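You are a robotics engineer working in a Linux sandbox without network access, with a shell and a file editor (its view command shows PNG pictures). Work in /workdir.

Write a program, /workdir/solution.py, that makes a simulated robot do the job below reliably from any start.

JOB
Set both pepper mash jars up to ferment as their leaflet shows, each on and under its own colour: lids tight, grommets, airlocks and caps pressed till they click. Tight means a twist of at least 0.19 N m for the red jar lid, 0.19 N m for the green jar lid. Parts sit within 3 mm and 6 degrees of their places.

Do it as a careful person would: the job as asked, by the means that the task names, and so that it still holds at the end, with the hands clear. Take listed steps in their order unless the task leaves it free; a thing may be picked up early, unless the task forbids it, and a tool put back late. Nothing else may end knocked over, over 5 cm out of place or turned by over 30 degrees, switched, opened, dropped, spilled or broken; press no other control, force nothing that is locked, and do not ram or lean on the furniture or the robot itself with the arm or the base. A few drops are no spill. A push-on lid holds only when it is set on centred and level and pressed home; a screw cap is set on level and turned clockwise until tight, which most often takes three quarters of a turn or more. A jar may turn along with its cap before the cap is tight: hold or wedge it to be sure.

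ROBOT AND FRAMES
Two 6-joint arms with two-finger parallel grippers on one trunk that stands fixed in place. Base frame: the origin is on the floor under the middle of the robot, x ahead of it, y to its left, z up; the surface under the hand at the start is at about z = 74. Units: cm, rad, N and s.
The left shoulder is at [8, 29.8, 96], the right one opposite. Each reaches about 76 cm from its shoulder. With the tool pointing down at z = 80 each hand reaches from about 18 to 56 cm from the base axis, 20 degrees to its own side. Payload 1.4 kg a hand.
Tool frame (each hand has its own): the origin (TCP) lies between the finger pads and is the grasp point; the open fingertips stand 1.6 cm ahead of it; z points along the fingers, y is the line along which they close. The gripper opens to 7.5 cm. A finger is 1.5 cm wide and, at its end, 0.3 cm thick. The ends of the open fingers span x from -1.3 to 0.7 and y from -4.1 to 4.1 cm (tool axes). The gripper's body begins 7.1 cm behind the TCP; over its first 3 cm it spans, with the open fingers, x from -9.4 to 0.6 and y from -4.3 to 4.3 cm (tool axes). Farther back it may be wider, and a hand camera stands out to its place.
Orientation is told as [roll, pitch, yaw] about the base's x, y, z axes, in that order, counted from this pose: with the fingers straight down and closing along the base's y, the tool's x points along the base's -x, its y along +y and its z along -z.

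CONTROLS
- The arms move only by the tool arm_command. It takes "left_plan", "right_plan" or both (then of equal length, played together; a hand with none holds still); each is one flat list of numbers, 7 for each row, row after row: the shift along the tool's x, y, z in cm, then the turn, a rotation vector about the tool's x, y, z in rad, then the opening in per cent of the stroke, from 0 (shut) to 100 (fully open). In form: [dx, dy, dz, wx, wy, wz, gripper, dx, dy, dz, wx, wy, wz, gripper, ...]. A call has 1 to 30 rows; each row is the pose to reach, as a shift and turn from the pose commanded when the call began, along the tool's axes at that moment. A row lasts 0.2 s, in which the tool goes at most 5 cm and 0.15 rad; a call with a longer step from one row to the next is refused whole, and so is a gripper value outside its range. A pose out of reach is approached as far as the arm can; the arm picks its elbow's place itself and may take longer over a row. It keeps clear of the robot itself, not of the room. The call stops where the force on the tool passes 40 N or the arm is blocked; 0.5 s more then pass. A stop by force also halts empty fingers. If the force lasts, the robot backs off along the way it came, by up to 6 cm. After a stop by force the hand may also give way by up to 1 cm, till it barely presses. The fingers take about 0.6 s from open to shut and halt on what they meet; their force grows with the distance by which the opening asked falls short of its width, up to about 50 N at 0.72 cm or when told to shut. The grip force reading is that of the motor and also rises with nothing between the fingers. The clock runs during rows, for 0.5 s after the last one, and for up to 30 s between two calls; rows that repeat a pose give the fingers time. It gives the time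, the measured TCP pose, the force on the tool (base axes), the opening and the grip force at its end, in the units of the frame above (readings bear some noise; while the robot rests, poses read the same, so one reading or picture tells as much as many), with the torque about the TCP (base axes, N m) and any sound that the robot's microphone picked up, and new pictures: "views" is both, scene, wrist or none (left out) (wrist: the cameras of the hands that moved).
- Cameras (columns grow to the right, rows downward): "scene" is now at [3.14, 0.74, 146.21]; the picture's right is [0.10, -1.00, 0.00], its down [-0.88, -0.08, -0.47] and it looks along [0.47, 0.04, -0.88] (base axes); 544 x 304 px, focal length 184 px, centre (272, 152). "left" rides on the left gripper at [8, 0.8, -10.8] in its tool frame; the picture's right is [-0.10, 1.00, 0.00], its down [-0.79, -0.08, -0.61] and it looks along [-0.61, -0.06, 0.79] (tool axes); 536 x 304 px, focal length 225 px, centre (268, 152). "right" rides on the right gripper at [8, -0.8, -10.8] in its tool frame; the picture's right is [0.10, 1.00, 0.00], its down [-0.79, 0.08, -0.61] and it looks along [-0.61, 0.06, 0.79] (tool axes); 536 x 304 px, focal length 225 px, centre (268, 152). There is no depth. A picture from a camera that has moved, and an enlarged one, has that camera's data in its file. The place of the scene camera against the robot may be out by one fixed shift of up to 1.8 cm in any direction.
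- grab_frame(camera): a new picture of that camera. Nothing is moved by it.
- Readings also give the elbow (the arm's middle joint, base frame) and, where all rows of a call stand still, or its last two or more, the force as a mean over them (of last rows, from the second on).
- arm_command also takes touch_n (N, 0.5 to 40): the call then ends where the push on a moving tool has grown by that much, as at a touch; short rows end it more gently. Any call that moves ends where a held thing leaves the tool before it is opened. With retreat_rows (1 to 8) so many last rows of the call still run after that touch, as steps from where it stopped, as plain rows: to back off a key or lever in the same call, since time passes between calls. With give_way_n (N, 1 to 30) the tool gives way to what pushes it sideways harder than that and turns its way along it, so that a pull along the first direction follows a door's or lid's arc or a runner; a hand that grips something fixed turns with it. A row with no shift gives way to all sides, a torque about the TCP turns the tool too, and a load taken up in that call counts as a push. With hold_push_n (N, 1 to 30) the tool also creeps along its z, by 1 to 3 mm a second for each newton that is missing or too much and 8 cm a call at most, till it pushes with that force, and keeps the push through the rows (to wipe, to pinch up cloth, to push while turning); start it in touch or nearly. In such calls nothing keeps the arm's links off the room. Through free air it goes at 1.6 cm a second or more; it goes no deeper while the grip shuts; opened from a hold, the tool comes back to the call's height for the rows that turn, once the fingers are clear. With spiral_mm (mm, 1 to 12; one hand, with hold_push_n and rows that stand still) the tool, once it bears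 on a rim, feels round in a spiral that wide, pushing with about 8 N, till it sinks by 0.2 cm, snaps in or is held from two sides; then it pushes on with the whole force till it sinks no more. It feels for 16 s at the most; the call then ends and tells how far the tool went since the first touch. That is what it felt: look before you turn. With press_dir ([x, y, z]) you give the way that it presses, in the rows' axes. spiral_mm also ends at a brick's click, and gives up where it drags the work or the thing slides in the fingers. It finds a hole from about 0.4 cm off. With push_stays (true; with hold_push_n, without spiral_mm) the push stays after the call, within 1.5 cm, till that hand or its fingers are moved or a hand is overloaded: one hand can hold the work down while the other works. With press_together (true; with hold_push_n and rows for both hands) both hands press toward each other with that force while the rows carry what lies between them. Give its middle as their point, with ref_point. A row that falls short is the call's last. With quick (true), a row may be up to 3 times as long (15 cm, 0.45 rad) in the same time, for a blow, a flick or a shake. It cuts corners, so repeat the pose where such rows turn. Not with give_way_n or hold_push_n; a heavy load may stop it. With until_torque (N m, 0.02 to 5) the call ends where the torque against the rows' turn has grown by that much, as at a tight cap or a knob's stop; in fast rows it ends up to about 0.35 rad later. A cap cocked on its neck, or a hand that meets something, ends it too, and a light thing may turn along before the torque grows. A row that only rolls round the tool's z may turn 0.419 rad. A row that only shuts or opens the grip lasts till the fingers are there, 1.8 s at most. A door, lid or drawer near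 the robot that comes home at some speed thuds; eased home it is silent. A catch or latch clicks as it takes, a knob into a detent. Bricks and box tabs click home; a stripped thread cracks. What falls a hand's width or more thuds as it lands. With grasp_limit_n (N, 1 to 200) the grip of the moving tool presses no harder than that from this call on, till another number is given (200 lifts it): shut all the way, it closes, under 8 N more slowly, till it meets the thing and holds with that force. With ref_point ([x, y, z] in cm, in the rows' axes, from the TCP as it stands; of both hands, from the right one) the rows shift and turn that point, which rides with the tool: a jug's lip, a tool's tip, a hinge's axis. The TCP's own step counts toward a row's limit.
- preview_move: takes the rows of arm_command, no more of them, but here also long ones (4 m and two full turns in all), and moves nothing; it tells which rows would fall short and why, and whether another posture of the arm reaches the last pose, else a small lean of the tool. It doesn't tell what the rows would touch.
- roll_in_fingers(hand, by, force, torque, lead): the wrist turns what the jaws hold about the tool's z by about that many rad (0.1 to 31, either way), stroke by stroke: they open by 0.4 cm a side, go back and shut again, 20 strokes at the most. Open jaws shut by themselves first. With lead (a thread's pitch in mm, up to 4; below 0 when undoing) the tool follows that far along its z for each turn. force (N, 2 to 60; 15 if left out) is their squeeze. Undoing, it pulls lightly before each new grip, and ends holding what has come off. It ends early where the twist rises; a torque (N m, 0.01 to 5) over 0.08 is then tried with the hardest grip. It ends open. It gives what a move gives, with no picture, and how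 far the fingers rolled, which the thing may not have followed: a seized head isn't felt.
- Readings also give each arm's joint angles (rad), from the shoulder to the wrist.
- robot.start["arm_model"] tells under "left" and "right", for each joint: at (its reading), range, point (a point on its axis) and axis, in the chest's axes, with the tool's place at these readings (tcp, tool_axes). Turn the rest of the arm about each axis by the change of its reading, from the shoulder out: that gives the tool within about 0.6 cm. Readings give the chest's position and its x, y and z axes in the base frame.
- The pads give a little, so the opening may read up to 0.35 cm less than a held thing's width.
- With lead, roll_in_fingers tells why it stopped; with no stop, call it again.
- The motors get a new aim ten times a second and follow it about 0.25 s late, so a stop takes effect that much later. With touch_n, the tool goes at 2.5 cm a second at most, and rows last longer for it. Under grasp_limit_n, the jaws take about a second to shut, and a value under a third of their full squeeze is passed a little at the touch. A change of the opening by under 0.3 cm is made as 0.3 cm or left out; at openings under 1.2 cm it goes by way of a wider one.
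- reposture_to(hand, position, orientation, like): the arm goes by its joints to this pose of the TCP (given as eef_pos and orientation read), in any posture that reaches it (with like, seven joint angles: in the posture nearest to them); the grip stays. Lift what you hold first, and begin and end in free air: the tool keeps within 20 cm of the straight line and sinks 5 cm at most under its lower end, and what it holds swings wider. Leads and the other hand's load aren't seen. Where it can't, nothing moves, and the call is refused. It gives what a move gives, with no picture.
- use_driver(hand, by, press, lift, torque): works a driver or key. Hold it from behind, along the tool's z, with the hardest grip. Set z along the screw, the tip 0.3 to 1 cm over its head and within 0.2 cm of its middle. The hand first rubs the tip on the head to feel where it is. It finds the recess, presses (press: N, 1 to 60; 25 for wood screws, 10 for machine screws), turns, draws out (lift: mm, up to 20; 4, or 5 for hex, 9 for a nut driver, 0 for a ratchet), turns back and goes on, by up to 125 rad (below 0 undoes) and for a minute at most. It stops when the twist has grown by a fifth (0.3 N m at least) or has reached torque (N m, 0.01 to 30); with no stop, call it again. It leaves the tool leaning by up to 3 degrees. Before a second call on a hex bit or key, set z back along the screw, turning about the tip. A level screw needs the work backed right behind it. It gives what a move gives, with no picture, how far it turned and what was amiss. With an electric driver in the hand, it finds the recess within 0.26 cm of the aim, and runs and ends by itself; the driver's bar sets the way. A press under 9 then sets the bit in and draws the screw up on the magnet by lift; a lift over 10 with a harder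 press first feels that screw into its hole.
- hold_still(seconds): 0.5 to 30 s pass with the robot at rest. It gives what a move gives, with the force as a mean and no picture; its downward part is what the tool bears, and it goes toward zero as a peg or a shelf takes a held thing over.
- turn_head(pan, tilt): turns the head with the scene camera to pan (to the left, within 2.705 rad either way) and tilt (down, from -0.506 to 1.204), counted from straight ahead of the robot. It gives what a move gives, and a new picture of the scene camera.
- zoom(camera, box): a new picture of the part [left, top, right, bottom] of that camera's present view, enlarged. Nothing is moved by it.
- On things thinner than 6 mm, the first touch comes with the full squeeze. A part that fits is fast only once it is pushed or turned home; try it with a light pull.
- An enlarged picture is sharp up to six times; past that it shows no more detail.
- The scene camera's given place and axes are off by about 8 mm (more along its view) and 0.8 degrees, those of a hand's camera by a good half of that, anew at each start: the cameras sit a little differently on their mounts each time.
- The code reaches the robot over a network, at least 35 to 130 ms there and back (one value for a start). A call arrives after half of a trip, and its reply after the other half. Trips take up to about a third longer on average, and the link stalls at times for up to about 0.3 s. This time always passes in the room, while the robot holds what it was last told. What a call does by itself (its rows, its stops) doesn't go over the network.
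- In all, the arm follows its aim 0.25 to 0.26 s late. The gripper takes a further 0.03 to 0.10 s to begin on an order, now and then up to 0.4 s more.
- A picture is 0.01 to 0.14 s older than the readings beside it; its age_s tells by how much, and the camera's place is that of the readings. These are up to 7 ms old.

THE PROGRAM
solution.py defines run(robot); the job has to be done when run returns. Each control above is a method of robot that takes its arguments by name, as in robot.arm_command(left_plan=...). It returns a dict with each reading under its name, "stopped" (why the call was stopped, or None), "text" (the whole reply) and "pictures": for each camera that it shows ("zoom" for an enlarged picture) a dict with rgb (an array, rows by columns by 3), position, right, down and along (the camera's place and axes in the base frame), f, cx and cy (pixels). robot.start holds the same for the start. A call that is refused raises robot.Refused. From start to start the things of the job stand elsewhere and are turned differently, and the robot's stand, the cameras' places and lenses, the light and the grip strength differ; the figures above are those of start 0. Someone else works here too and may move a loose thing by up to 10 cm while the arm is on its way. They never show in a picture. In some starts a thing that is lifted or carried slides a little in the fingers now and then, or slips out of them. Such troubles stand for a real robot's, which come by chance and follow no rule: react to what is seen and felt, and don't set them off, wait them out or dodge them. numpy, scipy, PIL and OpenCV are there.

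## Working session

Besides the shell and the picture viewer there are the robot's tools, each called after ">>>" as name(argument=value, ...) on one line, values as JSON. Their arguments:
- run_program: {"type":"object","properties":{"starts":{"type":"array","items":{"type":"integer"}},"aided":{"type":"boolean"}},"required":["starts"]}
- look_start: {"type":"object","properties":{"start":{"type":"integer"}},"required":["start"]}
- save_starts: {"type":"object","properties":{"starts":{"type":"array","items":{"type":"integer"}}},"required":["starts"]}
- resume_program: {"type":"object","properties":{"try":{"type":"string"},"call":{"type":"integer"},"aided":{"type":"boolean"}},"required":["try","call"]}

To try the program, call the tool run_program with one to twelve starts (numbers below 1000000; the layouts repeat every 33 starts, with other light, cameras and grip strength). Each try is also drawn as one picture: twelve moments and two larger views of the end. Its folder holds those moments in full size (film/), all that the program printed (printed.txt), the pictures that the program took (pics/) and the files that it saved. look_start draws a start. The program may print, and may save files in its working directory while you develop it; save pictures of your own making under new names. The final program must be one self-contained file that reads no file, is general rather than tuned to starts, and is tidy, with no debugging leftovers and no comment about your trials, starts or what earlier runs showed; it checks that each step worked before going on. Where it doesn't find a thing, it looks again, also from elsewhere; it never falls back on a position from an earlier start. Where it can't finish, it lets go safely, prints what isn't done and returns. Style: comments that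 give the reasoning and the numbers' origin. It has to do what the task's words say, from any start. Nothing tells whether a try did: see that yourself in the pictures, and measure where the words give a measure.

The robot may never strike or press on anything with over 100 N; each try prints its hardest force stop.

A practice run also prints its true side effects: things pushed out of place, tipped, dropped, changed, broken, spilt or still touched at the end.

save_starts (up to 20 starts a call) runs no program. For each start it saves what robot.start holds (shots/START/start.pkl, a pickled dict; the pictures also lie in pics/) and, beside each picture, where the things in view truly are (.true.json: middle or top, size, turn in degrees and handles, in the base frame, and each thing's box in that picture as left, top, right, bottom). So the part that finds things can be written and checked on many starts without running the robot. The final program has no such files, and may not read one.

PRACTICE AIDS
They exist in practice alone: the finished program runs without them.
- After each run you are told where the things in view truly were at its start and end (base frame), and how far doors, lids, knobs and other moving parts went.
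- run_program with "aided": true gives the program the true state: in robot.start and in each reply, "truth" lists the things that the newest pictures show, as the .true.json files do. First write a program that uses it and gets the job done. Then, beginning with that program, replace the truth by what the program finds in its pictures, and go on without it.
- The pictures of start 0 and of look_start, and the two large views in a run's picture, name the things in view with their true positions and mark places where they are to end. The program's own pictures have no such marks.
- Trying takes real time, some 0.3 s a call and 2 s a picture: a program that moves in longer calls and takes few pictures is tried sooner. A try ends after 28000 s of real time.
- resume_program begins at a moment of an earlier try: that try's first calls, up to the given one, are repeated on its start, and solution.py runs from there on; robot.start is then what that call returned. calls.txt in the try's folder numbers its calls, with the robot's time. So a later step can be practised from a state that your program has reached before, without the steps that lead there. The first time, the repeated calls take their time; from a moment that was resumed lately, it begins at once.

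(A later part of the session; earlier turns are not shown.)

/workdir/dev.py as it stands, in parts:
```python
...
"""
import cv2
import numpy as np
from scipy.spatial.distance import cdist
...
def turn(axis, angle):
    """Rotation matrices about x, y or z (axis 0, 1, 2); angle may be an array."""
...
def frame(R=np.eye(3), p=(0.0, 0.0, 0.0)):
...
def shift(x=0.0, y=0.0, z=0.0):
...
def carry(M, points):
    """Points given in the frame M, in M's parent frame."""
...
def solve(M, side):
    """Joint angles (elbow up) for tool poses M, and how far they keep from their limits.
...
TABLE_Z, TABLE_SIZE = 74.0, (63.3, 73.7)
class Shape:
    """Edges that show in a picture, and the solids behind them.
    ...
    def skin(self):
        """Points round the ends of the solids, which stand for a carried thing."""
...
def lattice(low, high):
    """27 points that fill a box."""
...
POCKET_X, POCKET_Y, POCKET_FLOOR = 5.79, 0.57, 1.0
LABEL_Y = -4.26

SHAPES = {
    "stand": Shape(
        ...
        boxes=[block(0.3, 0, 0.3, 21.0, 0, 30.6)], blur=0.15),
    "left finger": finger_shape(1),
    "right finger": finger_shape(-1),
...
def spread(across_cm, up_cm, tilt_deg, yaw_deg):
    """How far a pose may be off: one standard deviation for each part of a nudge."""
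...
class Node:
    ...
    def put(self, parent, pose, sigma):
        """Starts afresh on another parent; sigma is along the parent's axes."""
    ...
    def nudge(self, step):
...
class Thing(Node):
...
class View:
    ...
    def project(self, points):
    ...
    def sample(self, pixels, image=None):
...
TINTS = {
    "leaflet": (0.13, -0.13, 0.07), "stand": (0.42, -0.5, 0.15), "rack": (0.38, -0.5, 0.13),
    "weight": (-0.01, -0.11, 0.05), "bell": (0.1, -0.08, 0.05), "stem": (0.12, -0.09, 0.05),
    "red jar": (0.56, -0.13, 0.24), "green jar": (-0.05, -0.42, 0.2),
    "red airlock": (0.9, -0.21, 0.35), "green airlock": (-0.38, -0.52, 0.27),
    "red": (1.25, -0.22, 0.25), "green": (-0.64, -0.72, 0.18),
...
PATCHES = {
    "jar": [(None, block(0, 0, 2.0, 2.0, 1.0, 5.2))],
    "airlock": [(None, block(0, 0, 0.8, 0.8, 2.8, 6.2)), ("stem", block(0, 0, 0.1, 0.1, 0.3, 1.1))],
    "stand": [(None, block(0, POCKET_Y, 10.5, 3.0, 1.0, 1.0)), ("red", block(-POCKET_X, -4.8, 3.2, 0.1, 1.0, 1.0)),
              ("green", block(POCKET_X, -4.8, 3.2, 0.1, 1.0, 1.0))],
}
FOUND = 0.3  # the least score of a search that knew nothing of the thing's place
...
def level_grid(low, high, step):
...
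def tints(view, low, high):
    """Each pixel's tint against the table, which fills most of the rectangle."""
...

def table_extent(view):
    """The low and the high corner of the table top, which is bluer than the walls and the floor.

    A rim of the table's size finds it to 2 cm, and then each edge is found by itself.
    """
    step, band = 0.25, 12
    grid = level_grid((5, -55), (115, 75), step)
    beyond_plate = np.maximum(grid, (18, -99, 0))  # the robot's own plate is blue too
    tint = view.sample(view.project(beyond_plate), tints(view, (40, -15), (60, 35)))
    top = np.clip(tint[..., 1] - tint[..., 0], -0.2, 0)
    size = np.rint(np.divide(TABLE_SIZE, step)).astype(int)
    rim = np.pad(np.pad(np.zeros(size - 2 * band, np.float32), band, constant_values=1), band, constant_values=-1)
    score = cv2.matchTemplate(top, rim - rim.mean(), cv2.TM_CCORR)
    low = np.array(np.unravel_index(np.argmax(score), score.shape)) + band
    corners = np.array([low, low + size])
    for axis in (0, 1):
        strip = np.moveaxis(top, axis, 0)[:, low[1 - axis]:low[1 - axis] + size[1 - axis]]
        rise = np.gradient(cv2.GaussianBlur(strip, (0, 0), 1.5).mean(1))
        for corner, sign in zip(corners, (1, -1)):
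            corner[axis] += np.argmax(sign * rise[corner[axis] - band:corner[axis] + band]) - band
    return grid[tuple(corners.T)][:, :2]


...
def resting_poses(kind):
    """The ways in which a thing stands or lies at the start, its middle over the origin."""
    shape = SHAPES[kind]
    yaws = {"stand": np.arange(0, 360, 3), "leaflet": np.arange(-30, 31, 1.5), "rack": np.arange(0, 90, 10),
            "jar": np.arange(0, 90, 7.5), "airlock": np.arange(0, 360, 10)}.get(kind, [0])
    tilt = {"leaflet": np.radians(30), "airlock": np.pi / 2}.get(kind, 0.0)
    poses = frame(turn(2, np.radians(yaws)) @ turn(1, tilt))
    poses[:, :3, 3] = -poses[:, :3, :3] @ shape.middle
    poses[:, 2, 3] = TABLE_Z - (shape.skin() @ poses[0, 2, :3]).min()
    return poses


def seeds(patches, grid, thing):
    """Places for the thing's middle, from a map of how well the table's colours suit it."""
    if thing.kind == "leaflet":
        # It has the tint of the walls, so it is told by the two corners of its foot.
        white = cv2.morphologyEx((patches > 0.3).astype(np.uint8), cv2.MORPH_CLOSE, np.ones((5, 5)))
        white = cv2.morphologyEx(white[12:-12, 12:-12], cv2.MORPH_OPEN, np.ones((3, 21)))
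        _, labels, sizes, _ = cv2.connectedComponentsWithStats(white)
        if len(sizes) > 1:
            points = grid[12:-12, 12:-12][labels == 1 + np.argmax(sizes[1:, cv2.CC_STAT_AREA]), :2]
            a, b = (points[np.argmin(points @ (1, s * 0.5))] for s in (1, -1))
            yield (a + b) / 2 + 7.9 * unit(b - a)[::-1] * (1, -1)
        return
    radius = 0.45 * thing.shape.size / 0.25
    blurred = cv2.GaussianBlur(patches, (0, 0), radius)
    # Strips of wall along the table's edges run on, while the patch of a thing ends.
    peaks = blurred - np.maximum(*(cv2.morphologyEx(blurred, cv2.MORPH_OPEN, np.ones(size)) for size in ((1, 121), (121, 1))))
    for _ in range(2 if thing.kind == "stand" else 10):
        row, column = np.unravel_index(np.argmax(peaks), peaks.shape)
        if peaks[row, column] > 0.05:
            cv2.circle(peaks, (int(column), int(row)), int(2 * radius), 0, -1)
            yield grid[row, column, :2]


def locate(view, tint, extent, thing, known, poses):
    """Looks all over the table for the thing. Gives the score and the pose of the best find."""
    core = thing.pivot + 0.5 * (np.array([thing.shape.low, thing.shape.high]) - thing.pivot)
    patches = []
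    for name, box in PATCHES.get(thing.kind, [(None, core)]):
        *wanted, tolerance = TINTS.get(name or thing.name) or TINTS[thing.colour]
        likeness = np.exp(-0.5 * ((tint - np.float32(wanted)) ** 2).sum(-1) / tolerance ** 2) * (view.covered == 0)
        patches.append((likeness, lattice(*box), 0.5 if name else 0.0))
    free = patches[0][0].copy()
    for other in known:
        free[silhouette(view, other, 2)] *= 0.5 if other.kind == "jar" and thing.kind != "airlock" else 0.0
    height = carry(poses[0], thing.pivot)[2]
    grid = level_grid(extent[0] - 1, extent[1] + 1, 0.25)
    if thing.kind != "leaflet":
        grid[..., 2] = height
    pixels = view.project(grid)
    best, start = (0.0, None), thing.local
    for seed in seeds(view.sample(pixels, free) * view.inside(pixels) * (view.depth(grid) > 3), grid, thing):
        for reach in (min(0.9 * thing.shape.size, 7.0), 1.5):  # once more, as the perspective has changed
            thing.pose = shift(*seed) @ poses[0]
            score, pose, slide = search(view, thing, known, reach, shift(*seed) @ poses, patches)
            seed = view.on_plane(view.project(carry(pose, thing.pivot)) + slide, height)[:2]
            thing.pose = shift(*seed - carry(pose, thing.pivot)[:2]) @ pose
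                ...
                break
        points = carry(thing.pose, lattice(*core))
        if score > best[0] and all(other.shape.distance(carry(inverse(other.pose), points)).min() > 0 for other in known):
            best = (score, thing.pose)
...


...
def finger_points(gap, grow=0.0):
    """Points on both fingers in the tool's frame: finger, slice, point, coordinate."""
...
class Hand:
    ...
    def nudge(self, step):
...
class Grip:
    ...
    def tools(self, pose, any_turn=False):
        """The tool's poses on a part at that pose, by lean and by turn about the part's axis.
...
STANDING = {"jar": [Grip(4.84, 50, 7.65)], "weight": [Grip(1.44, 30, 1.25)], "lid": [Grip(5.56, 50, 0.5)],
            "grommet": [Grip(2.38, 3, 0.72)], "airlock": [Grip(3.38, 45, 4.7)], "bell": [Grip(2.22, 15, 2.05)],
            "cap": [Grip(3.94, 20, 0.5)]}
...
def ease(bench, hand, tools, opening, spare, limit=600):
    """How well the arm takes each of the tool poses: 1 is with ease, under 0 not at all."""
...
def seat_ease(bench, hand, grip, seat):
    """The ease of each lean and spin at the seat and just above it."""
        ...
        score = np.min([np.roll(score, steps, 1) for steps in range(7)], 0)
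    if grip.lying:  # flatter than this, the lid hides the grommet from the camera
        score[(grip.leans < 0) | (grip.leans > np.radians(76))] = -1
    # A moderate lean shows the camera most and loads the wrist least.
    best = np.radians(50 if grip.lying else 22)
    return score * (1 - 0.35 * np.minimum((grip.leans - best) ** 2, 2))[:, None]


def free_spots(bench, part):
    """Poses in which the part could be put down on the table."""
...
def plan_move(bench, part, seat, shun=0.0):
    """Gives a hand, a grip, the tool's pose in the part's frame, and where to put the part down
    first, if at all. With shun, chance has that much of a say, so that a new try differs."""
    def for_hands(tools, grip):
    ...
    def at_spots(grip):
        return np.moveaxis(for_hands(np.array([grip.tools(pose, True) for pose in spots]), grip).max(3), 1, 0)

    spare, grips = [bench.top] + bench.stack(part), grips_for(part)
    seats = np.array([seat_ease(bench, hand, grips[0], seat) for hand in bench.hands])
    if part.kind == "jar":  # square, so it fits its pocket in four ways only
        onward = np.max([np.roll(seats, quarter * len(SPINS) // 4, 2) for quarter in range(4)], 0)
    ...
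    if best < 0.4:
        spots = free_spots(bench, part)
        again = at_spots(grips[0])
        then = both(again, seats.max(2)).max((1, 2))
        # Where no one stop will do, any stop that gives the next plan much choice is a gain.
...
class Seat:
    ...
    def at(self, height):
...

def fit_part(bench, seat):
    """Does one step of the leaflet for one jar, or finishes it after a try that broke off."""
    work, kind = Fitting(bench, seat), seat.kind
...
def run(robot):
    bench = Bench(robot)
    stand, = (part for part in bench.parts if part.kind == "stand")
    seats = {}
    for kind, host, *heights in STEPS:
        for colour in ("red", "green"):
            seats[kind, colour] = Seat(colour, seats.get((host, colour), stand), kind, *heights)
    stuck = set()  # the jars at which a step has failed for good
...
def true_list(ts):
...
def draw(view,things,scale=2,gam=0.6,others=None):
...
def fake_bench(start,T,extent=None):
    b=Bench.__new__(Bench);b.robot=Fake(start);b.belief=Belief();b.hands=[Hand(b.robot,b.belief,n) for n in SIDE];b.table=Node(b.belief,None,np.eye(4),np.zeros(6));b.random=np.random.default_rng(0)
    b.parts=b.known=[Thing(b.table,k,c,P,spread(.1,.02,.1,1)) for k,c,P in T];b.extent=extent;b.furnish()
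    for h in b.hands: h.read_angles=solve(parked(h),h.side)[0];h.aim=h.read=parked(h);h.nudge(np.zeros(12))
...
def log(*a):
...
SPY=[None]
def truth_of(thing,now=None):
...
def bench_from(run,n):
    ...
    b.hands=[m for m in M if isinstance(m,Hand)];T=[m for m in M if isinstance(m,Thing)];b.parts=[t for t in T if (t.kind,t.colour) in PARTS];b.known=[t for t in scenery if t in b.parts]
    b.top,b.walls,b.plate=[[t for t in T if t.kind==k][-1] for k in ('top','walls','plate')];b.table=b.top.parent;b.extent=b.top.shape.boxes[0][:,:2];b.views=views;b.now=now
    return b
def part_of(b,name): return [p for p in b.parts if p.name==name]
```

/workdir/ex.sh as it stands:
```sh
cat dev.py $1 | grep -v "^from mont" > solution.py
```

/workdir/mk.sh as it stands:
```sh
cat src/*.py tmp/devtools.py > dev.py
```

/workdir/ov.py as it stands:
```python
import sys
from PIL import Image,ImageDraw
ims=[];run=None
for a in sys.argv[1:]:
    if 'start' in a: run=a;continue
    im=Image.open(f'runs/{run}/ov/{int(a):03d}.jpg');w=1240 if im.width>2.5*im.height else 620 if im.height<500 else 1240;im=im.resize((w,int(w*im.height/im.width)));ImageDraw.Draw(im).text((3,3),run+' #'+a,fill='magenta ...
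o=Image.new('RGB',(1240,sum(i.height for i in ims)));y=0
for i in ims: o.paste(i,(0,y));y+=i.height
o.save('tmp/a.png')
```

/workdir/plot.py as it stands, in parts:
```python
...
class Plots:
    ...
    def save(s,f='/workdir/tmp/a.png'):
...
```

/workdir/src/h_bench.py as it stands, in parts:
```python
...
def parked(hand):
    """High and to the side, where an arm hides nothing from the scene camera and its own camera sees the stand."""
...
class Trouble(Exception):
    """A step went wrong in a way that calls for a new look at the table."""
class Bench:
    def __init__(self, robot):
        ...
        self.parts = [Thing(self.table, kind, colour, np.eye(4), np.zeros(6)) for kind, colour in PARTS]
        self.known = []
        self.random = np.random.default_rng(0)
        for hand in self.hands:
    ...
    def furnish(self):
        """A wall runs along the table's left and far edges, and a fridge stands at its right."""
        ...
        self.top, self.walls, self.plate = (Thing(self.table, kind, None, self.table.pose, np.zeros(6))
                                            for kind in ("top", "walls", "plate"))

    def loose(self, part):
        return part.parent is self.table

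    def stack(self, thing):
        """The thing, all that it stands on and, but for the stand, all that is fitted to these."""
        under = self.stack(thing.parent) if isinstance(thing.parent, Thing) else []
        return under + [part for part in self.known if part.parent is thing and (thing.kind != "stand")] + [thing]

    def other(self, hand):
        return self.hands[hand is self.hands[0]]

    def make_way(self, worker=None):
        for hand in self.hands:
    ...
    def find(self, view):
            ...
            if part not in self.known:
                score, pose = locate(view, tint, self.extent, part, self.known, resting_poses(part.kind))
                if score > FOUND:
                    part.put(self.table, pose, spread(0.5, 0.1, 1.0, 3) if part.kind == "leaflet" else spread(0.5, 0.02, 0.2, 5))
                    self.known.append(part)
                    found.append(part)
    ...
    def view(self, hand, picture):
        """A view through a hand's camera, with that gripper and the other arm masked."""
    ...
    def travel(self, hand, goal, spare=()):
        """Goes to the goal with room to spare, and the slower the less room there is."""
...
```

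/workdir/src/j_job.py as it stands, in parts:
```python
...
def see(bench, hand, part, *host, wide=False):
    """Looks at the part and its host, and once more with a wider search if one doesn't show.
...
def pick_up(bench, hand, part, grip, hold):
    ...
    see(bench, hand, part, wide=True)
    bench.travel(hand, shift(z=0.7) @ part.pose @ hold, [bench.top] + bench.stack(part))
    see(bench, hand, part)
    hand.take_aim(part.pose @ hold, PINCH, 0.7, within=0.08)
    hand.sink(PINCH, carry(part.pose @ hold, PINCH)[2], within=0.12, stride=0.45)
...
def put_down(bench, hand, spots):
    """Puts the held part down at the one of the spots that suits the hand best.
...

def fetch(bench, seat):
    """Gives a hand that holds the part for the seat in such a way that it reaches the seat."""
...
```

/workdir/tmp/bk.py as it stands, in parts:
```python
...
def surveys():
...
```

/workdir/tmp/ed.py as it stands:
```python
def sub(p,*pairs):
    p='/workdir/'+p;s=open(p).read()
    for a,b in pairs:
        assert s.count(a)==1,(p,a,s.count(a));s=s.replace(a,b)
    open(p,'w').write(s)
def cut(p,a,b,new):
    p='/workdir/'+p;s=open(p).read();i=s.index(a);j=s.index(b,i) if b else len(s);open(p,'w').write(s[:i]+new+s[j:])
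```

View /workdir/tmp/a.png

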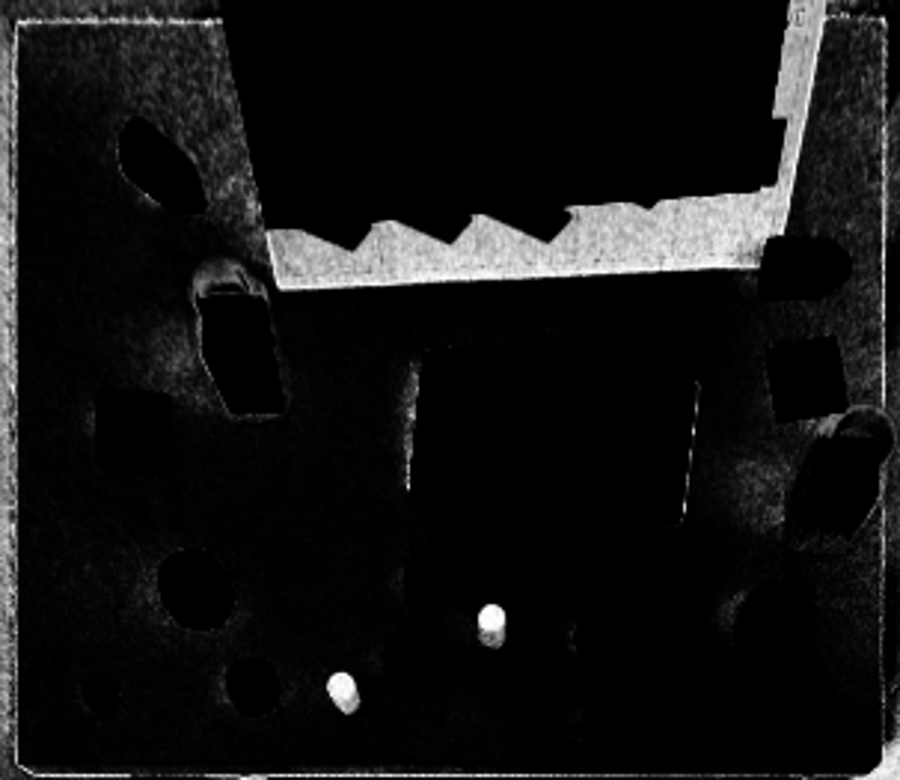

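```bash
cd /workdir && cat > tmp/x.py <<'E'
from ed import *
cut('src/f_survey.py','def seeds(','def locate(','''def find_leaflet(view, tint, extent):
    """It has the tint of the walls, so it is told by the two corners of its foot."""
    grid = level_grid(extent[0] + 2, extent[1] - 2, 0.25)
    white = (view.sample(view.project(grid), likeness(view, tint, "leaflet")) > 0.3).astype(np.uint8)
    white = cv2.morphologyEx(white, cv2.MORPH_CLOSE, np.ones((5, 5)))
    _, labels, sizes, _ = cv2.connectedComponentsWithStats(cv2.morphologyEx(white, cv2.MORPH_OPEN, np.ones((3, 21))))
    if len(sizes) < 2:
        return None
    sheet = labels == 1 + np.argmax(sizes[1:, cv2.CC_STAT_AREA])
    a, b = (grid[sheet][np.argmin(grid[sheet] @ (1, s * 0.5, 0))] for s in (1, -1))
    columns = np.flatnonzero((grid[0, :, 1] > a[1] + 1) & (grid[0, :, 1] < b[1] - 1) & sheet.any(0))
    if len(columns) < 100:
        return None
    # Things that stand before the foot hide pieces of it.
    foot = grid[np.argmax(sheet[:, columns], 0), columns, :2].astype(np.float32)
    dx, dy, x, y = cv2.fitLine(foot, cv2.DIST_WELSCH, 0.3, 0.01, 0.01).ravel()
    middle = (a[1] + b[1]) / 2
    return frame(turn(2, -np.arctan(dx / dy)) @ turn(1, LEAFLET_LEAN), (x + (middle - y) * dx / dy, middle, TABLE_Z))


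def seeds(patches, grid, thing):
    """Places for the thing's middle, from a map of how well the table's colours suit it."""
    radius, long = 0.45 * thing.shape.size / 0.25, int(5 * thing.shape.size / 0.25) | 1
    blurred = cv2.GaussianBlur(patches, (0, 0), radius)
    # Strips of wall along the table's edges run on, while the patch of a thing ends.
    peaks = blurred - np.maximum(*(cv2.morphologyEx(blurred, cv2.MORPH_OPEN, np.ones(size)) for size in ((1, long), (long, 1))))
    for _ in range(2 if thing.kind == "stand" else 12):
        row, column = np.unravel_index(np.argmax(peaks), peaks.shape)
        if peaks[row, column] > 0.05:
            cv2.circle(peaks, (int(column), int(row)), int(2.5 * radius), 0, -1)
            yield grid[row, column, :2]


''')
sub('src/f_survey.py',
('''    patches = []
    for name, box in PATCHES.get(thing.kind, [(None, core)]):
        *wanted, tolerance = TINTS.get(name or thing.name) or TINTS[thing.colour]
        likeness = np.exp(-0.5 * ((tint - np.float32(wanted)) ** 2).sum(-1) / tolerance ** 2) * (view.covered == 0)
        patches.append((likeness, lattice(*box), 0.5 if name else 0.0))
''','''    own = thing.name if thing.name in TINTS else thing.colour
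    patches = [(likeness(view, tint, name or own), lattice(*box), 0.5 if name else 0.0)
               for name, box in PATCHES.get(thing.kind, [(None, core)])]
'''),
('''    grid = level_grid(extent[0] - 1, extent[1] + 1, 0.25)
    if thing.kind != "leaflet":
        grid[..., 2] = height
''','''    grid = level_grid(extent[0] - 1, extent[1] + 1, 0.25)
    grid[..., 2] = height
'''),
('''        if score > best[0] and all(''','''        on_table = (extent[0] < seed).all() and (seed < extent[1] + 0.5).all()
        if score > best[0] and on_table and all('''),
('''def table_extent(view):''','''def likeness(view, tint, name):
    """How well each pixel suits one of the TINTS, from 0 to 1."""
    *wanted, tolerance = TINTS[name]
    return np.exp(-0.5 * ((tint - np.float32(wanted)) ** 2).sum(-1) / tolerance ** 2) * (view.covered == 0)


def table_extent(view):'''),
('''    yaws = {"stand": np.arange(0, 360, 3), "leaflet": np.arange(-30, 31, 1.5), "rack": np.arange(0, 90, 10),
            "jar": np.arange(0, 90, 7.5), "airlock": np.arange(0, 360, 10)}.get(kind, [0])
    tilt = {"leaflet": np.radians(30), "airlock": np.pi / 2}.get(kind, 0.0)
''','''    yaws = {"stand": np.arange(0, 360, 3), "rack": np.arange(0, 90, 10), "jar": np.arange(0, 90, 7.5),
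            "airlock": np.arange(0, 360, 10)}.get(kind, [0])
    tilt = np.pi / 2 * (kind == "airlock")
'''))
sub('src/c_shapes.py',('LABEL_Y = -4.26\n','LABEL_Y = -4.26\nLEAFLET_LEAN = np.radians(30)\n'))
sub('src/h_bench.py',('''                score, pose = locate(view, tint, self.extent, part, self.known, resting_poses(part.kind))
                if score > FOUND:
                    part.put(self.table, pose, spread(0.5, 0.1, 1.0, 3) if part.kind == "leaflet" else spread(0.5, 0.02, 0.2, 5))
''','''                if part.kind == "leaflet":
                    pose, sigma = find_leaflet(view, tint, self.extent), spread(0.3, 0.1, 1.0, 1.0)
                else:
                    score, pose = locate(view, tint, self.extent, part, self.known, resting_poses(part.kind))
                    pose, sigma = pose if score > FOUND else None, spread(0.5, 0.02, 0.2, 5)
                if pose is not None:
                    part.put(self.table, pose, sigma)
'''))
E
./py tmp/x.py; sh mk.sh; cat > tmp/sv.py <<'E'
"""offline survey test: sv.py [starts]"""
import sys,glob
from dev import *
import dev
from bk import surveys
SC={}
_l=dev.locate
def locate(view,tint,extent,thing,known,poses):
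    r=_l(view,tint,extent,thing,known,poses);SC[thing]=r[0];return r
dev.locate=locate
allsc={}
for s,run in sorted(surveys().items()):
    if sys.argv[1:] and str(s) not in sys.argv[1:]: continue
    try: b=bench_from(run,3)
    except Exception as e: continue
    v=b.views[0];now=bench_from(run,4).now;b.camera=v.camera;b.known=[]
    b.extent=table_extent(v);b.find(v);T=true_list(now)
    off=np.median([p.middle-truth_of(p,now)['centre'] for p in b.known if p.kind!='leaflet' and truth_of(p,now)],0)*[1,1,0];o=''
    for p in b.parts:
        c=[P for k,col,P in T if k==p.kind and col==p.colour]
        if p not in b.known: o+=' MISSING %s(%.2f,%d listed)'%(p.name,SC.get(p,0),len(c));continue
        if not c: o+=' unlisted %s(%.2f)'%(p.name,SC.get(p,0));continue
        P=min(c,key=lambda P:np.linalg.norm(carry(P,p.pivot)-p.middle));e=np.linalg.norm((p.middle-carry(P,p.pivot)-off)[:2])
        a=np.degrees(np.arccos(np.clip(P[:3,2]@p.pose[:3,2],-1,1)))
        if p.kind=='leaflet': o+=' leaflet %s %.0f'%((p.pose[:3,3]-P[:3,3]-off)[:2].round(1),a)
        elif e>1 or a>15: o+=' WRONG %s %.1f %.0f (%.2f)'%(p.name,e,a,SC[p])
        else: allsc.setdefault(p.kind,[]).append(SC[p])
    print(s,o);draw(v,b.known,1).save('tmp/sv%d.png'%s)
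print({k:np.percentile(a,[0,10,50]).round(2).tolist() for k,a in allsc.items()})
E
./py tmp/sv.py
```

```text
1  unlisted leaflet(0.00) unlisted rack(0.85) unlisted rack(0.84) WRONG green airlock 0.1 90 (0.53)
2  unlisted leaflet(0.00) unlisted rack(0.83) unlisted rack(0.83) WRONG green airlock 0.4 91 (0.58)
3  unlisted leaflet(0.00) unlisted rack(0.85) unlisted rack(0.81) WRONG green airlock 0.2 179 (0.50)
4  unlisted leaflet(0.00) unlisted rack(0.87) unlisted rack(0.82) WRONG green airlock 0.1 179 (0.44)
5  unlisted leaflet(0.00) unlisted rack(0.83) unlisted rack(0.82) WRONG green airlock 0.1 89 (0.43)
6  unlisted leaflet(0.00) WRONG rack 57.0 0 (0.89) WRONG green airlock 0.6 89 (0.44)
8  unlisted leaflet(0.00) unlisted rack(0.84) unlisted rack(0.80) WRONG red airlock 0.2 92 (0.50) WRONG green airlock 0.2 179 (0.60)
9  unlisted leaflet(0.00) unlisted rack(0.85) unlisted rack(0.83) WRONG green airlock 0.6 90 (0.40)
10  unlisted leaflet(0.00) unlisted rack(0.83) unlisted rack(0.80) WRONG green airlock 0.3 180 (0.57)
12  unlisted leaflet(0.00) unlisted rack(0.87) unlisted rack(0.83) WRONG green airlock 0.1 178 (0.59)
13  unlisted leaflet(0.00) unlisted rack(0.85) unlisted rack(0.82) WRONG green airlock 0.6 179 (0.56)
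14  unlisted leaflet(0.00) unlisted rack(0.86) unlisted rack(0.80) WRONG green airlock 0.1 180 (0.46)
{'stand': [0.39, 0.81, 0.83], 'lid': [0.57, 0.86, 0.91], 'cap': [0.69, 0.83, 0.88], 'jar': [0.45, 0.48, 0.57], 'grommet': [0.82, 0.85, 0.87], 'airlock': [0.45, 0.45, 0.56], 'weight': [0.61, 0.63, 0.67], 'bell': [0.69, 0.7, 0.72], 'rack': [0.87, 0.87, 0.87]}
```

```bash
cd /workdir && sed -i 's/elif e>1 or a>15:/elif e>1:/; s/if not c: o+=.*/if not c or p.kind=="rack": allsc.setdefault(p.kind,[]).append(SC.get(p,0));continue/' tmp/sv.py && cat > tmp/sheet.py <<'E'
import sys
from PIL import Image,ImageDraw
n=sys.argv[1:];W,H=520,390;o=Image.new('RGB',(3*W,H*((len(n)+2)//3)))
for i,s in enumerate(n):
    im=Image.open(f'tmp/sv{s}.png');im=im.resize((W,int(W*im.height/im.width)),Image.LANCZOS);ImageDraw.Draw(im).text((3,3),s,fill='magenta');o.paste(im,(i%3*W,i//3*H))
o.save('tmp/a.png')
E
./py tmp/sheet.py 9 6 14 10 12 5
```

```text
(no output)
```

View /workdir/tmp/a.png

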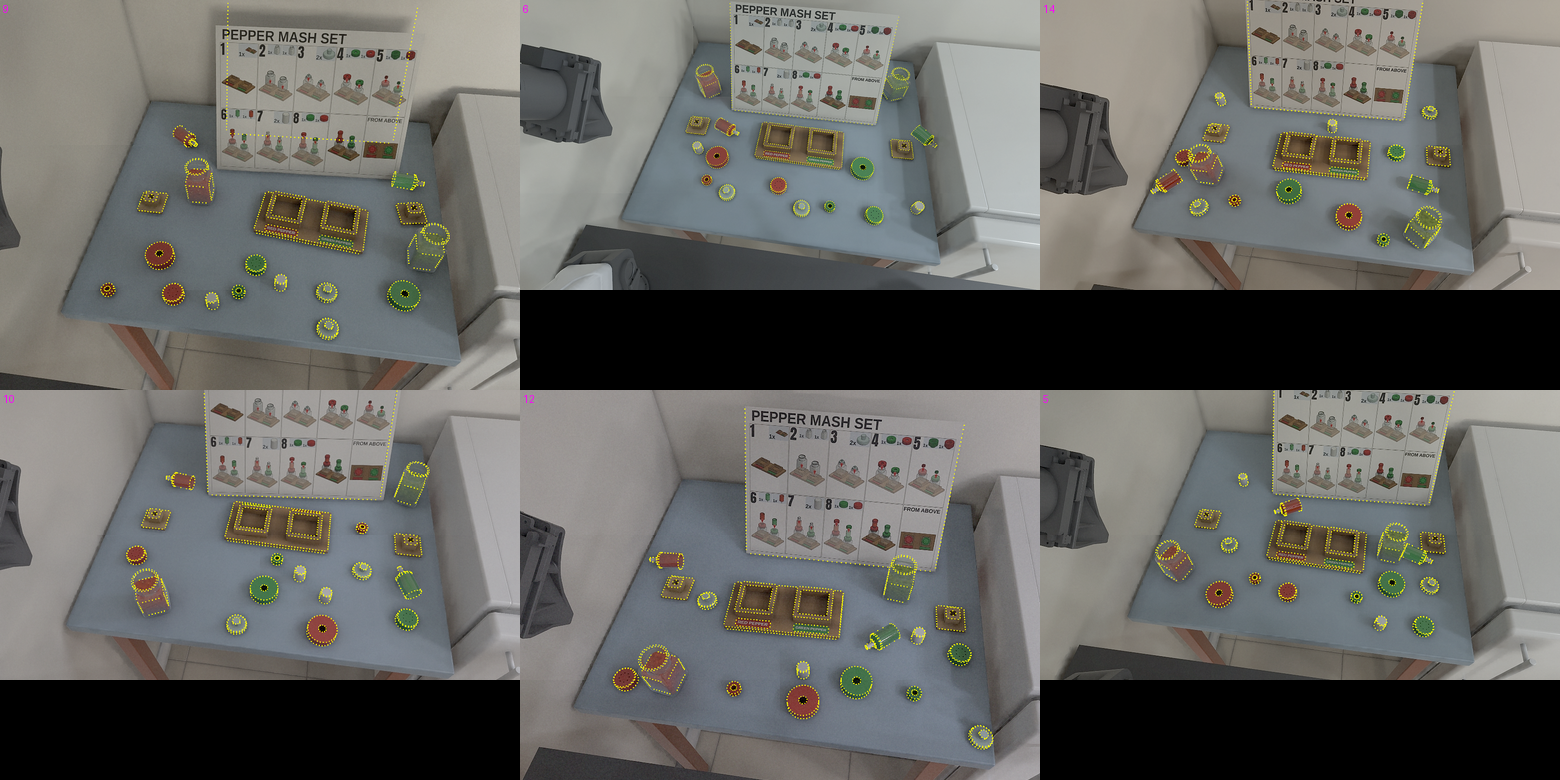

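```bash
cd /workdir && cat > tmp/bl.py <<'E'
import sys
from dev import *
ims=[]
for run in ('026_start9','026_start12','026_start6'):
    b=bench_from(run,3);v=b.views[0];e=table_extent(v);t=tints(v,*e)
    grid=level_grid(e[0]+2,e[1]-2,.25);L=v.sample(v.project(grid),likeness(v,t,'leaflet'))
    P=find_leaflet(v,t,e);print(P[:3,3])
    g=np.log(v.sample(v.project(grid))[...,1]+4);g=(g-np.median(g))/.8+.3
    ims.append(np.vstack([(255*np.clip(a,0,1)).astype(np.uint8)[::-1,::-1][:150,:270] for a in (L,g)]))
Image.fromarray(np.hstack(ims)).resize((1215,450)).save('tmp/a.png')
E
./py tmp/bl.py
```

```text
[86.43 -0.75 74.  ]
[65.    3.75 74.  ]
[54.75  3.25 74.  ]
```

View /workdir/tmp/a.png

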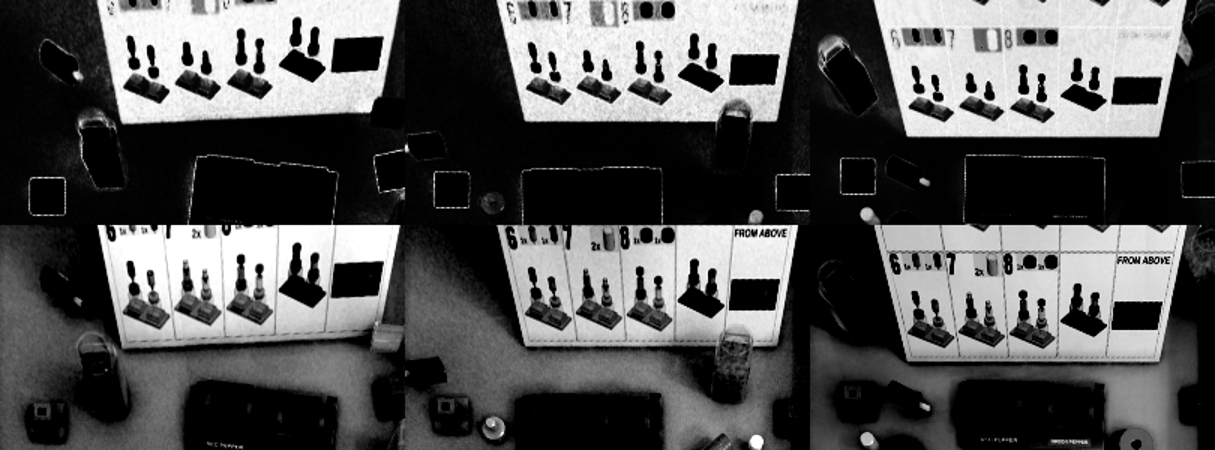

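```bash
cd /workdir && cat > tmp/x.py <<'E'
from ed import *
sub('src/f_survey.py',('''    white = cv2.morphologyEx(white, cv2.MORPH_CLOSE, np.ones((5, 5)))
    _, labels, sizes, _ = cv2.connectedComponentsWithStats(cv2.morphologyEx(white, cv2.MORPH_OPEN, np.ones((3, 21))))
''','''    _, labels, sizes, _ = cv2.connectedComponentsWithStats(cv2.morphologyEx(white, cv2.MORPH_OPEN, np.ones((4, 4))))
'''))
sub('src/h_bench.py',('spread(0.3, 0.1, 1.0, 1.0)','spread(0.7, 0.1, 1.0, 1.0)'))
E
./py tmp/x.py; sh mk.sh; ./py tmp/sv.py; ./py ov.py 026_start6 89 90 91 026_start8 113 115
```

```text
1 
2 
3 
4 
5 
6 
8 
9 
10 
12 
13 
14 
{'leaflet': [0.0, 0.0, 0.0], 'stand': [0.39, 0.81, 0.83], 'rack': [0.8, 0.8, 0.83], 'lid': [0.56, 0.86, 0.91], 'cap': [0.69, 0.83, 0.88], 'jar': [0.45, 0.48, 0.57], 'grommet': [0.82, 0.85, 0.87], 'airlock': [0.41, 0.44, 0.53], 'weight': [0.61, 0.63, 0.67], 'bell': [0.69, 0.7, 0.72]}
```

View /workdir/tmp/a.png

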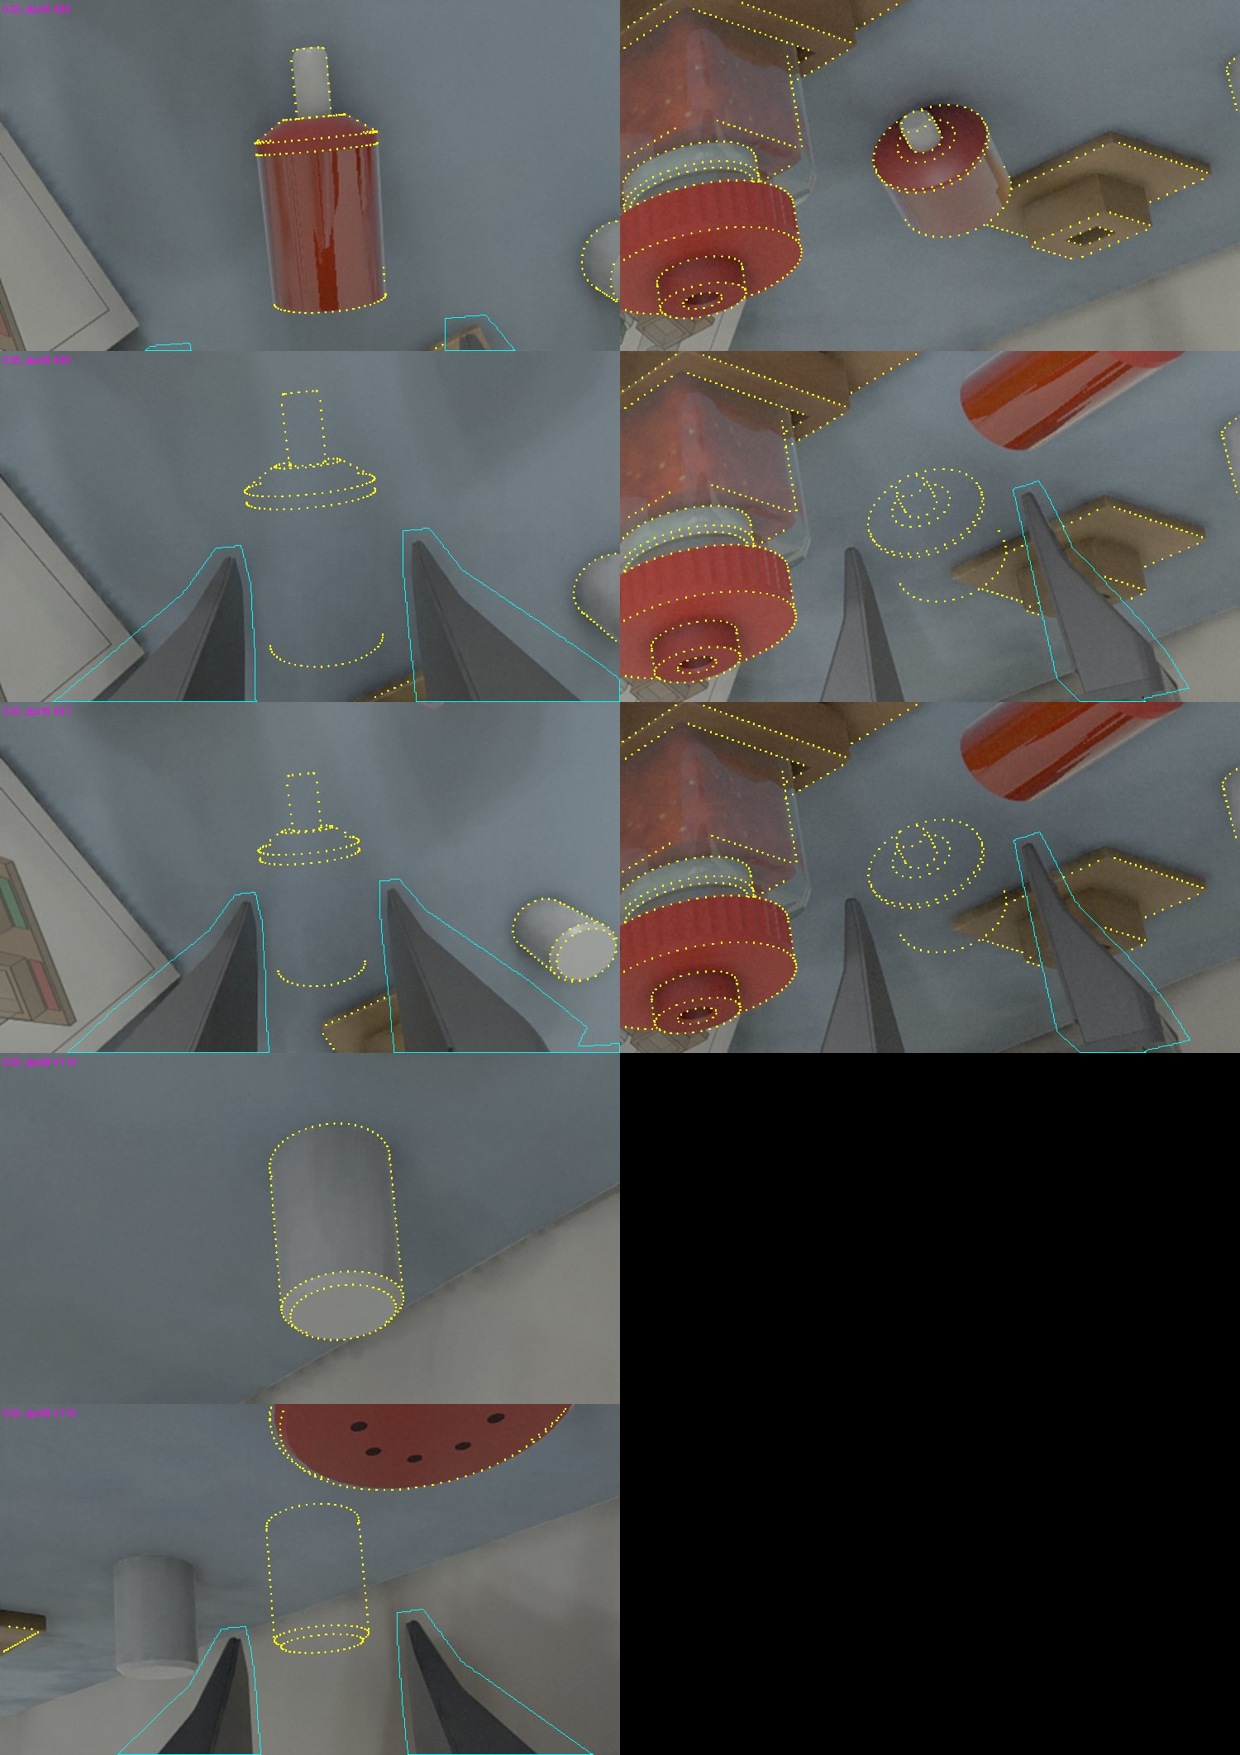

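```bash
cd /workdir && cat tmp/pl.py && cat > tmp/x.py <<'E'
from ed import *
sub('src/a_head.py',('import cv2\n','from contextlib import contextmanager\n\nimport cv2\n'))
sub('src/c_shapes.py',('''    "left finger"''','''    "finished jar": Shape(drums=[(2.9, 0, 10.8), (2.0, 10.8, 17.6)]),
    "left finger"'''))
sub('src/h_bench.py',('''        self.known = []
''','''        self.stand, self.known = self.parts[1], []
'''),
('''                                            for kind in ("top", "walls", "plate"))
''','''                                            for kind in ("top", "walls", "plate"))
        self.to_come = [Thing(self.stand, "finished jar", None, self.stand.pose @ shift(x, POCKET_Y), np.zeros(6))
                        for x in (-POCKET_X, POCKET_X)]

    @contextmanager
    def imagine(self, more=(), less=()):
        """For planning with things that are not there yet, or without some that are."""
        known = self.known
        self.known = [thing for thing in known if thing not in less] + list(more)
        try:
            yield
        finally:
            self.known = known
'''))
sub('src/i_grips.py',('''    if grip.lying:  # flatter than this, the lid hides the grommet from the camera
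        score[(grip.leans < 0) | (grip.leans > np.radians(76))] = -1
    # A moderate lean shows the camera most and loads the wrist least.
    best = np.radians(50 if grip.lying else 22)
    return score * (1 - 0.35 * np.minimum((grip.leans - best) ** 2, 2))[:, None]
''','''    return np.where(score > 0, score * lean_ease(grip), score)


def lean_ease(grip):
    """A moderate lean shows the camera most and loads the wrist least. From 77 degrees on, the lid hides the grommet."""
    best = np.radians(50 if grip.lying else 22)
    return np.where((grip.leans < 0) | (grip.leans > np.radians(76)), -1, 1 - 0.35 * (grip.leans - best) ** 2)[:, None]


def pick_ease(bench, part):
    spare = [bench.top] + bench.stack(part)
    return max(ease(bench, hand, grip.tools(part.pose), grip.opening, spare).max()
               for grip in grips_for(part) for hand in bench.hands)
'''),
('''    first, if at all. With shun, chance has that much of a say, so that a new try differs."""''',
'''    first, if at all. Without a seat, the part is only to be set aside.
    With shun, chance has that much of a say, so that a new try differs."""'''),
('''        return np.moveaxis(for_hands(np.array([grip.tools(pose, True) for pose in spots]), grip).max(3), 1, 0)
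''','''        with bench.imagine(more=[] if seat else bench.to_come):
            return np.moveaxis(for_hands(np.array([grip.tools(pose, True) for pose in spots]), grip).max(3), 1, 0)
'''),
('''    seats = np.array([seat_ease(bench, hand, grips[0], seat) for hand in bench.hands])
    if part.kind == "jar":  # square''','''    seats = np.array([seat_ease(bench, hand, grips[0], seat) if seat else lean_ease(grips[0]) for hand in bench.hands])
    if not seat:
        onward = 0.0
    elif part.kind == "jar":  # square'''),
('''        spots = free_spots(bench, part)
''','''        spots = free_spots(bench, part)
        spots = spots[np.linalg.norm(carry(spots, [part.pivot])[:, 0] - part.middle, axis=1) > (0 if seat else 10)]
'''))
sub('src/j_job.py',('''    bench.travel(hand, shift(z=0.7) @ part.pose @ hold, [bench.top] + bench.stack(part))
    see(bench, hand, part)
''','''    # Someone may have moved it meanwhile, so it is looked at before the fingers come down beside it.
    tips = carry(part.pose @ hold, finger_points(grip.opening))[..., 2].min()
    for over in (carry(part.pose, part.shape.skin())[:, 2].max() + 0.7 - tips, 0.7):
        tool, spare = shift(z=over) @ part.pose @ hold, [bench.top] + bench.stack(part)
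        if over == 0.7 or ease(bench, hand, tool, grip.opening, spare) > 0:
            bench.travel(hand, tool, spare)
            see(bench, hand, part)
'''))
cut('src/j_job.py','def fetch(',None,'''def movable(bench):
    return [part for part in bench.known if part.kind in STANDING and bench.loose(part)]


def set_aside(bench, part):
    hand, grip, hold, spot = plan_move(bench, part, None)
    pick_up(bench, hand, part, grip, hold)
    put_down(bench, hand, spot[None])


def clear_the_way(bench):
    """Parts that the finished jars would cut off are fetched out while that can still be done."""
    for part in movable(bench):
        with bench.imagine(more=bench.to_come):
            later = pick_ease(bench, part)
        if part.kind != "jar" and later < 0.2 and pick_ease(bench, part) > max(1.5 * later, 0):
            set_aside(bench, part)


def make_room(bench, part):
    """Sets aside a neighbour that keeps the fingers from the part."""
    for other in sorted(movable(bench), key=lambda other: np.linalg.norm(other.middle - part.middle))[:5]:
        with bench.imagine(less=[other]):
            helps = other is not part and pick_ease(bench, part) > 0
        if helps and pick_ease(bench, other) > 0:
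            return set_aside(bench, other)


def fetch(bench, seat):
    """Gives a hand that holds the part for the seat in such a way that it reaches the seat."""
    for _ in range(4):
        parts = [part for part in bench.known if part.kind == seat.kind and part.colour in (seat.colour, None)
                 and (bench.loose(part) or part is seat.part)]
        if not parts:
            raise Trouble(f"no {seat.kind} is to be seen")
        part = min(parts, key=lambda part: np.linalg.norm(part.middle - seat.at(0)[:3, 3]) + 99 * (pick_ease(bench, part) <= 0))
        if pick_ease(bench, part) <= 0:
            make_room(bench, part)
        hand, grip, hold, spot = plan_move(bench, part, seat, shun=0.4 * seat.failures)
        pick_up(bench, hand, part, grip, hold)
        if spot is None:
            return hand
        put_down(bench, hand, spot[None])
    raise Trouble(f"no grip on the {part.name} reaches its place")
''')
sub('src/l_run.py',('''    stand, = (part for part in bench.parts if part.kind == "stand")
''',''),('seats.get((host, colour), stand)','seats.get((host, colour), bench.stand)'),
('''                fit_part(bench, seat)
''','''                if seat.failures < 2:
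                    clear_the_way(bench)
                fit_part(bench, seat)
'''))
sub('tmp/devtools.py',("b.extent=extent;b.furnish()","b.extent=extent;b.stand=[p for p in b.parts if p.kind=='stand'][0];b.furnish()"),
("b.views=views;b.now=now\n","b.views=views;b.now=now;b.stand=[p for p in b.parts if p.kind=='stand'][0];b.to_come=[t for t in T if t.kind=='finished jar'][-2:]\n"))
E
./py tmp/x.py; sh mk.sh; cat > tmp/bm.py <<'E'
import sys,time
from dev import *
import dev
from bk import surveys
for s,run in sorted(surveys().items()):
    try: b=bench_from(run,5)
    except Exception as e: continue
    b.furnish();t=time.time();o=''
    for h in b.hands: h.read_angles=solve(parked(h),h.side)[0];h.aim=h.read=parked(h);h.nudge(np.zeros(12))
    for p in movable(b):
        with b.imagine(more=b.to_come): later=pick_ease(b,p)
        if later<.35: o+=' | %s %s %.2f %.2f'%(p.name,p.middle[:2].round(),later,pick_ease(b,p))
        if later<.2 and pick_ease(b,p)>max(1.5*later,0): o+=' -> %s'%plan_move(b,p,None)[3][:2,3]
    print(s,'%.1fs'%(time.time()-t),o)
E
./py tmp/bm.py
```

```text
"""Offline planning over the shown layouts, from the truth: pl.py [kind] [starts]"""
from dev import *
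from lay import things
import sys
start=pickle.load(open('shots/0/start.pkl','rb'));maps=pickle.load(open('tmp/maps.pkl','rb'))
only=[a for a in sys.argv[1:] if not a.isdigit()];S=[int(a) for a in sys.argv[1:] if a.isdigit()] or range(20)
def layout(s):
    if s in maps: return maps[s]
    T=true_list(things(s));r=[P[:2,3] for k,c,P in T if k=='rack']
    r=np.array([64,33.5]) if not r else r[0]+(0,57*(r[0][1]<0))
    return T,(r+(-28.5,-64.3),r+(35,9.3))
if __name__=='__main__':
  for s in S:
    T,ext=layout(s);b=fake_bench(start,T,ext);o=[];t0=time.time();got={}
    for kind,hk,*hs in STEPS:
        for col in ('red','green'):
            ps=[p for p in b.known if p.kind==kind and p.colour in (col,None) and b.loose(p)]
            host=[p for p in b.known if p.kind=='stand'][0] if hk=='stand' else got[hk,col]
            seat=Seat(col,host,kind,*hs);home=seat.home
            if not ps: p=Thing(b.table,kind,col,np.eye(4),np.zeros(6));b.known.append(p)
            else:
                p=min(ps,key=lambda p:np.linalg.norm(p.middle-seat.at(0)[:3,3]));tag=''
                for _ in range(3 if kind in only or not only else 0):
                    try: h,grip,g,spot=plan_move(b,p,seat)
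                    except Trouble: tag+='XXX(%.0f,%.0f)'%tuple(p.middle[:2]);break
                    tag+='%s%s%d/%d'%(h.name[0].upper(),'_'*grips_for(p).index(grip),plan_move.last[1],100*plan_move.last[0])
                    if grip.lying: tag+='r%d'%np.degrees(np.arcsin(abs((p.pose@g)[2,1])))
                    if spot is None: break
                    p.pose=spot;tag+='>'
                if tag: o.append(kind[:2]+' '+tag)
            p.put(host,seat.at(home),np.zeros(6));got[kind,col]=p
    print(s,'%.0fs'%(time.time()-t0),', '.join(o),flush=True)
1 2.3s 
2 4.2s  | red airlock [46. 53.] 0.34 0.34 | green airlock [ 62. -16.] 0.24 0.24 | bell [65.  9.] -0.03 0.95 -> [40.  -8.5]
3 1.4s  | red jar [80. 43.] -0.02 -0.02
4 2.2s 
5 1.9s 
6 2.2s  | green airlock [ 51. -31.] 0.21 0.21
8 1.7s 
9 1.4s  | red airlock [80. 29.] -0.02 -0.02
10 1.8s 
12 2.0s 
13 1.9s 
14 4.3s  | red cap [49. 43.] 0.19 0.19 | red airlock [41. 44.] 0.22 0.22 | bell [64.  8.] -0.02 0.95 -> [35.5   8.25]
```

```bash
cd /workdir && cat >> tmp/e9.py <<'E'
_sa=set_aside
def set_aside(bench,part):
    log('== aside',part.name,'t%.0f'%SPY[0].clock,'call',SPY[0].calls)
    try: _sa(bench,part)
    except (Trouble,Overload) as e: log('TROUBLE',e,'#%d'%NV[0]);raise
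E
sh ex.sh tmp/e9.py; timeout 550 ./py mock.py 2 | tail -3; grep -A3 -E "aside|CRASH" /tmp/mock/log.txt | grep -v snap | cut -c1-200 | head
```

```text
Not done: the bell of the green jar
Not done: the cap of the green jar
sim 791 s, 310 pictures, real 51 s
== aside bell t23 call 22
  pick bell [64.57  8.6  75.47] left [ 0.96 40.    0.    1.  ] #10
```

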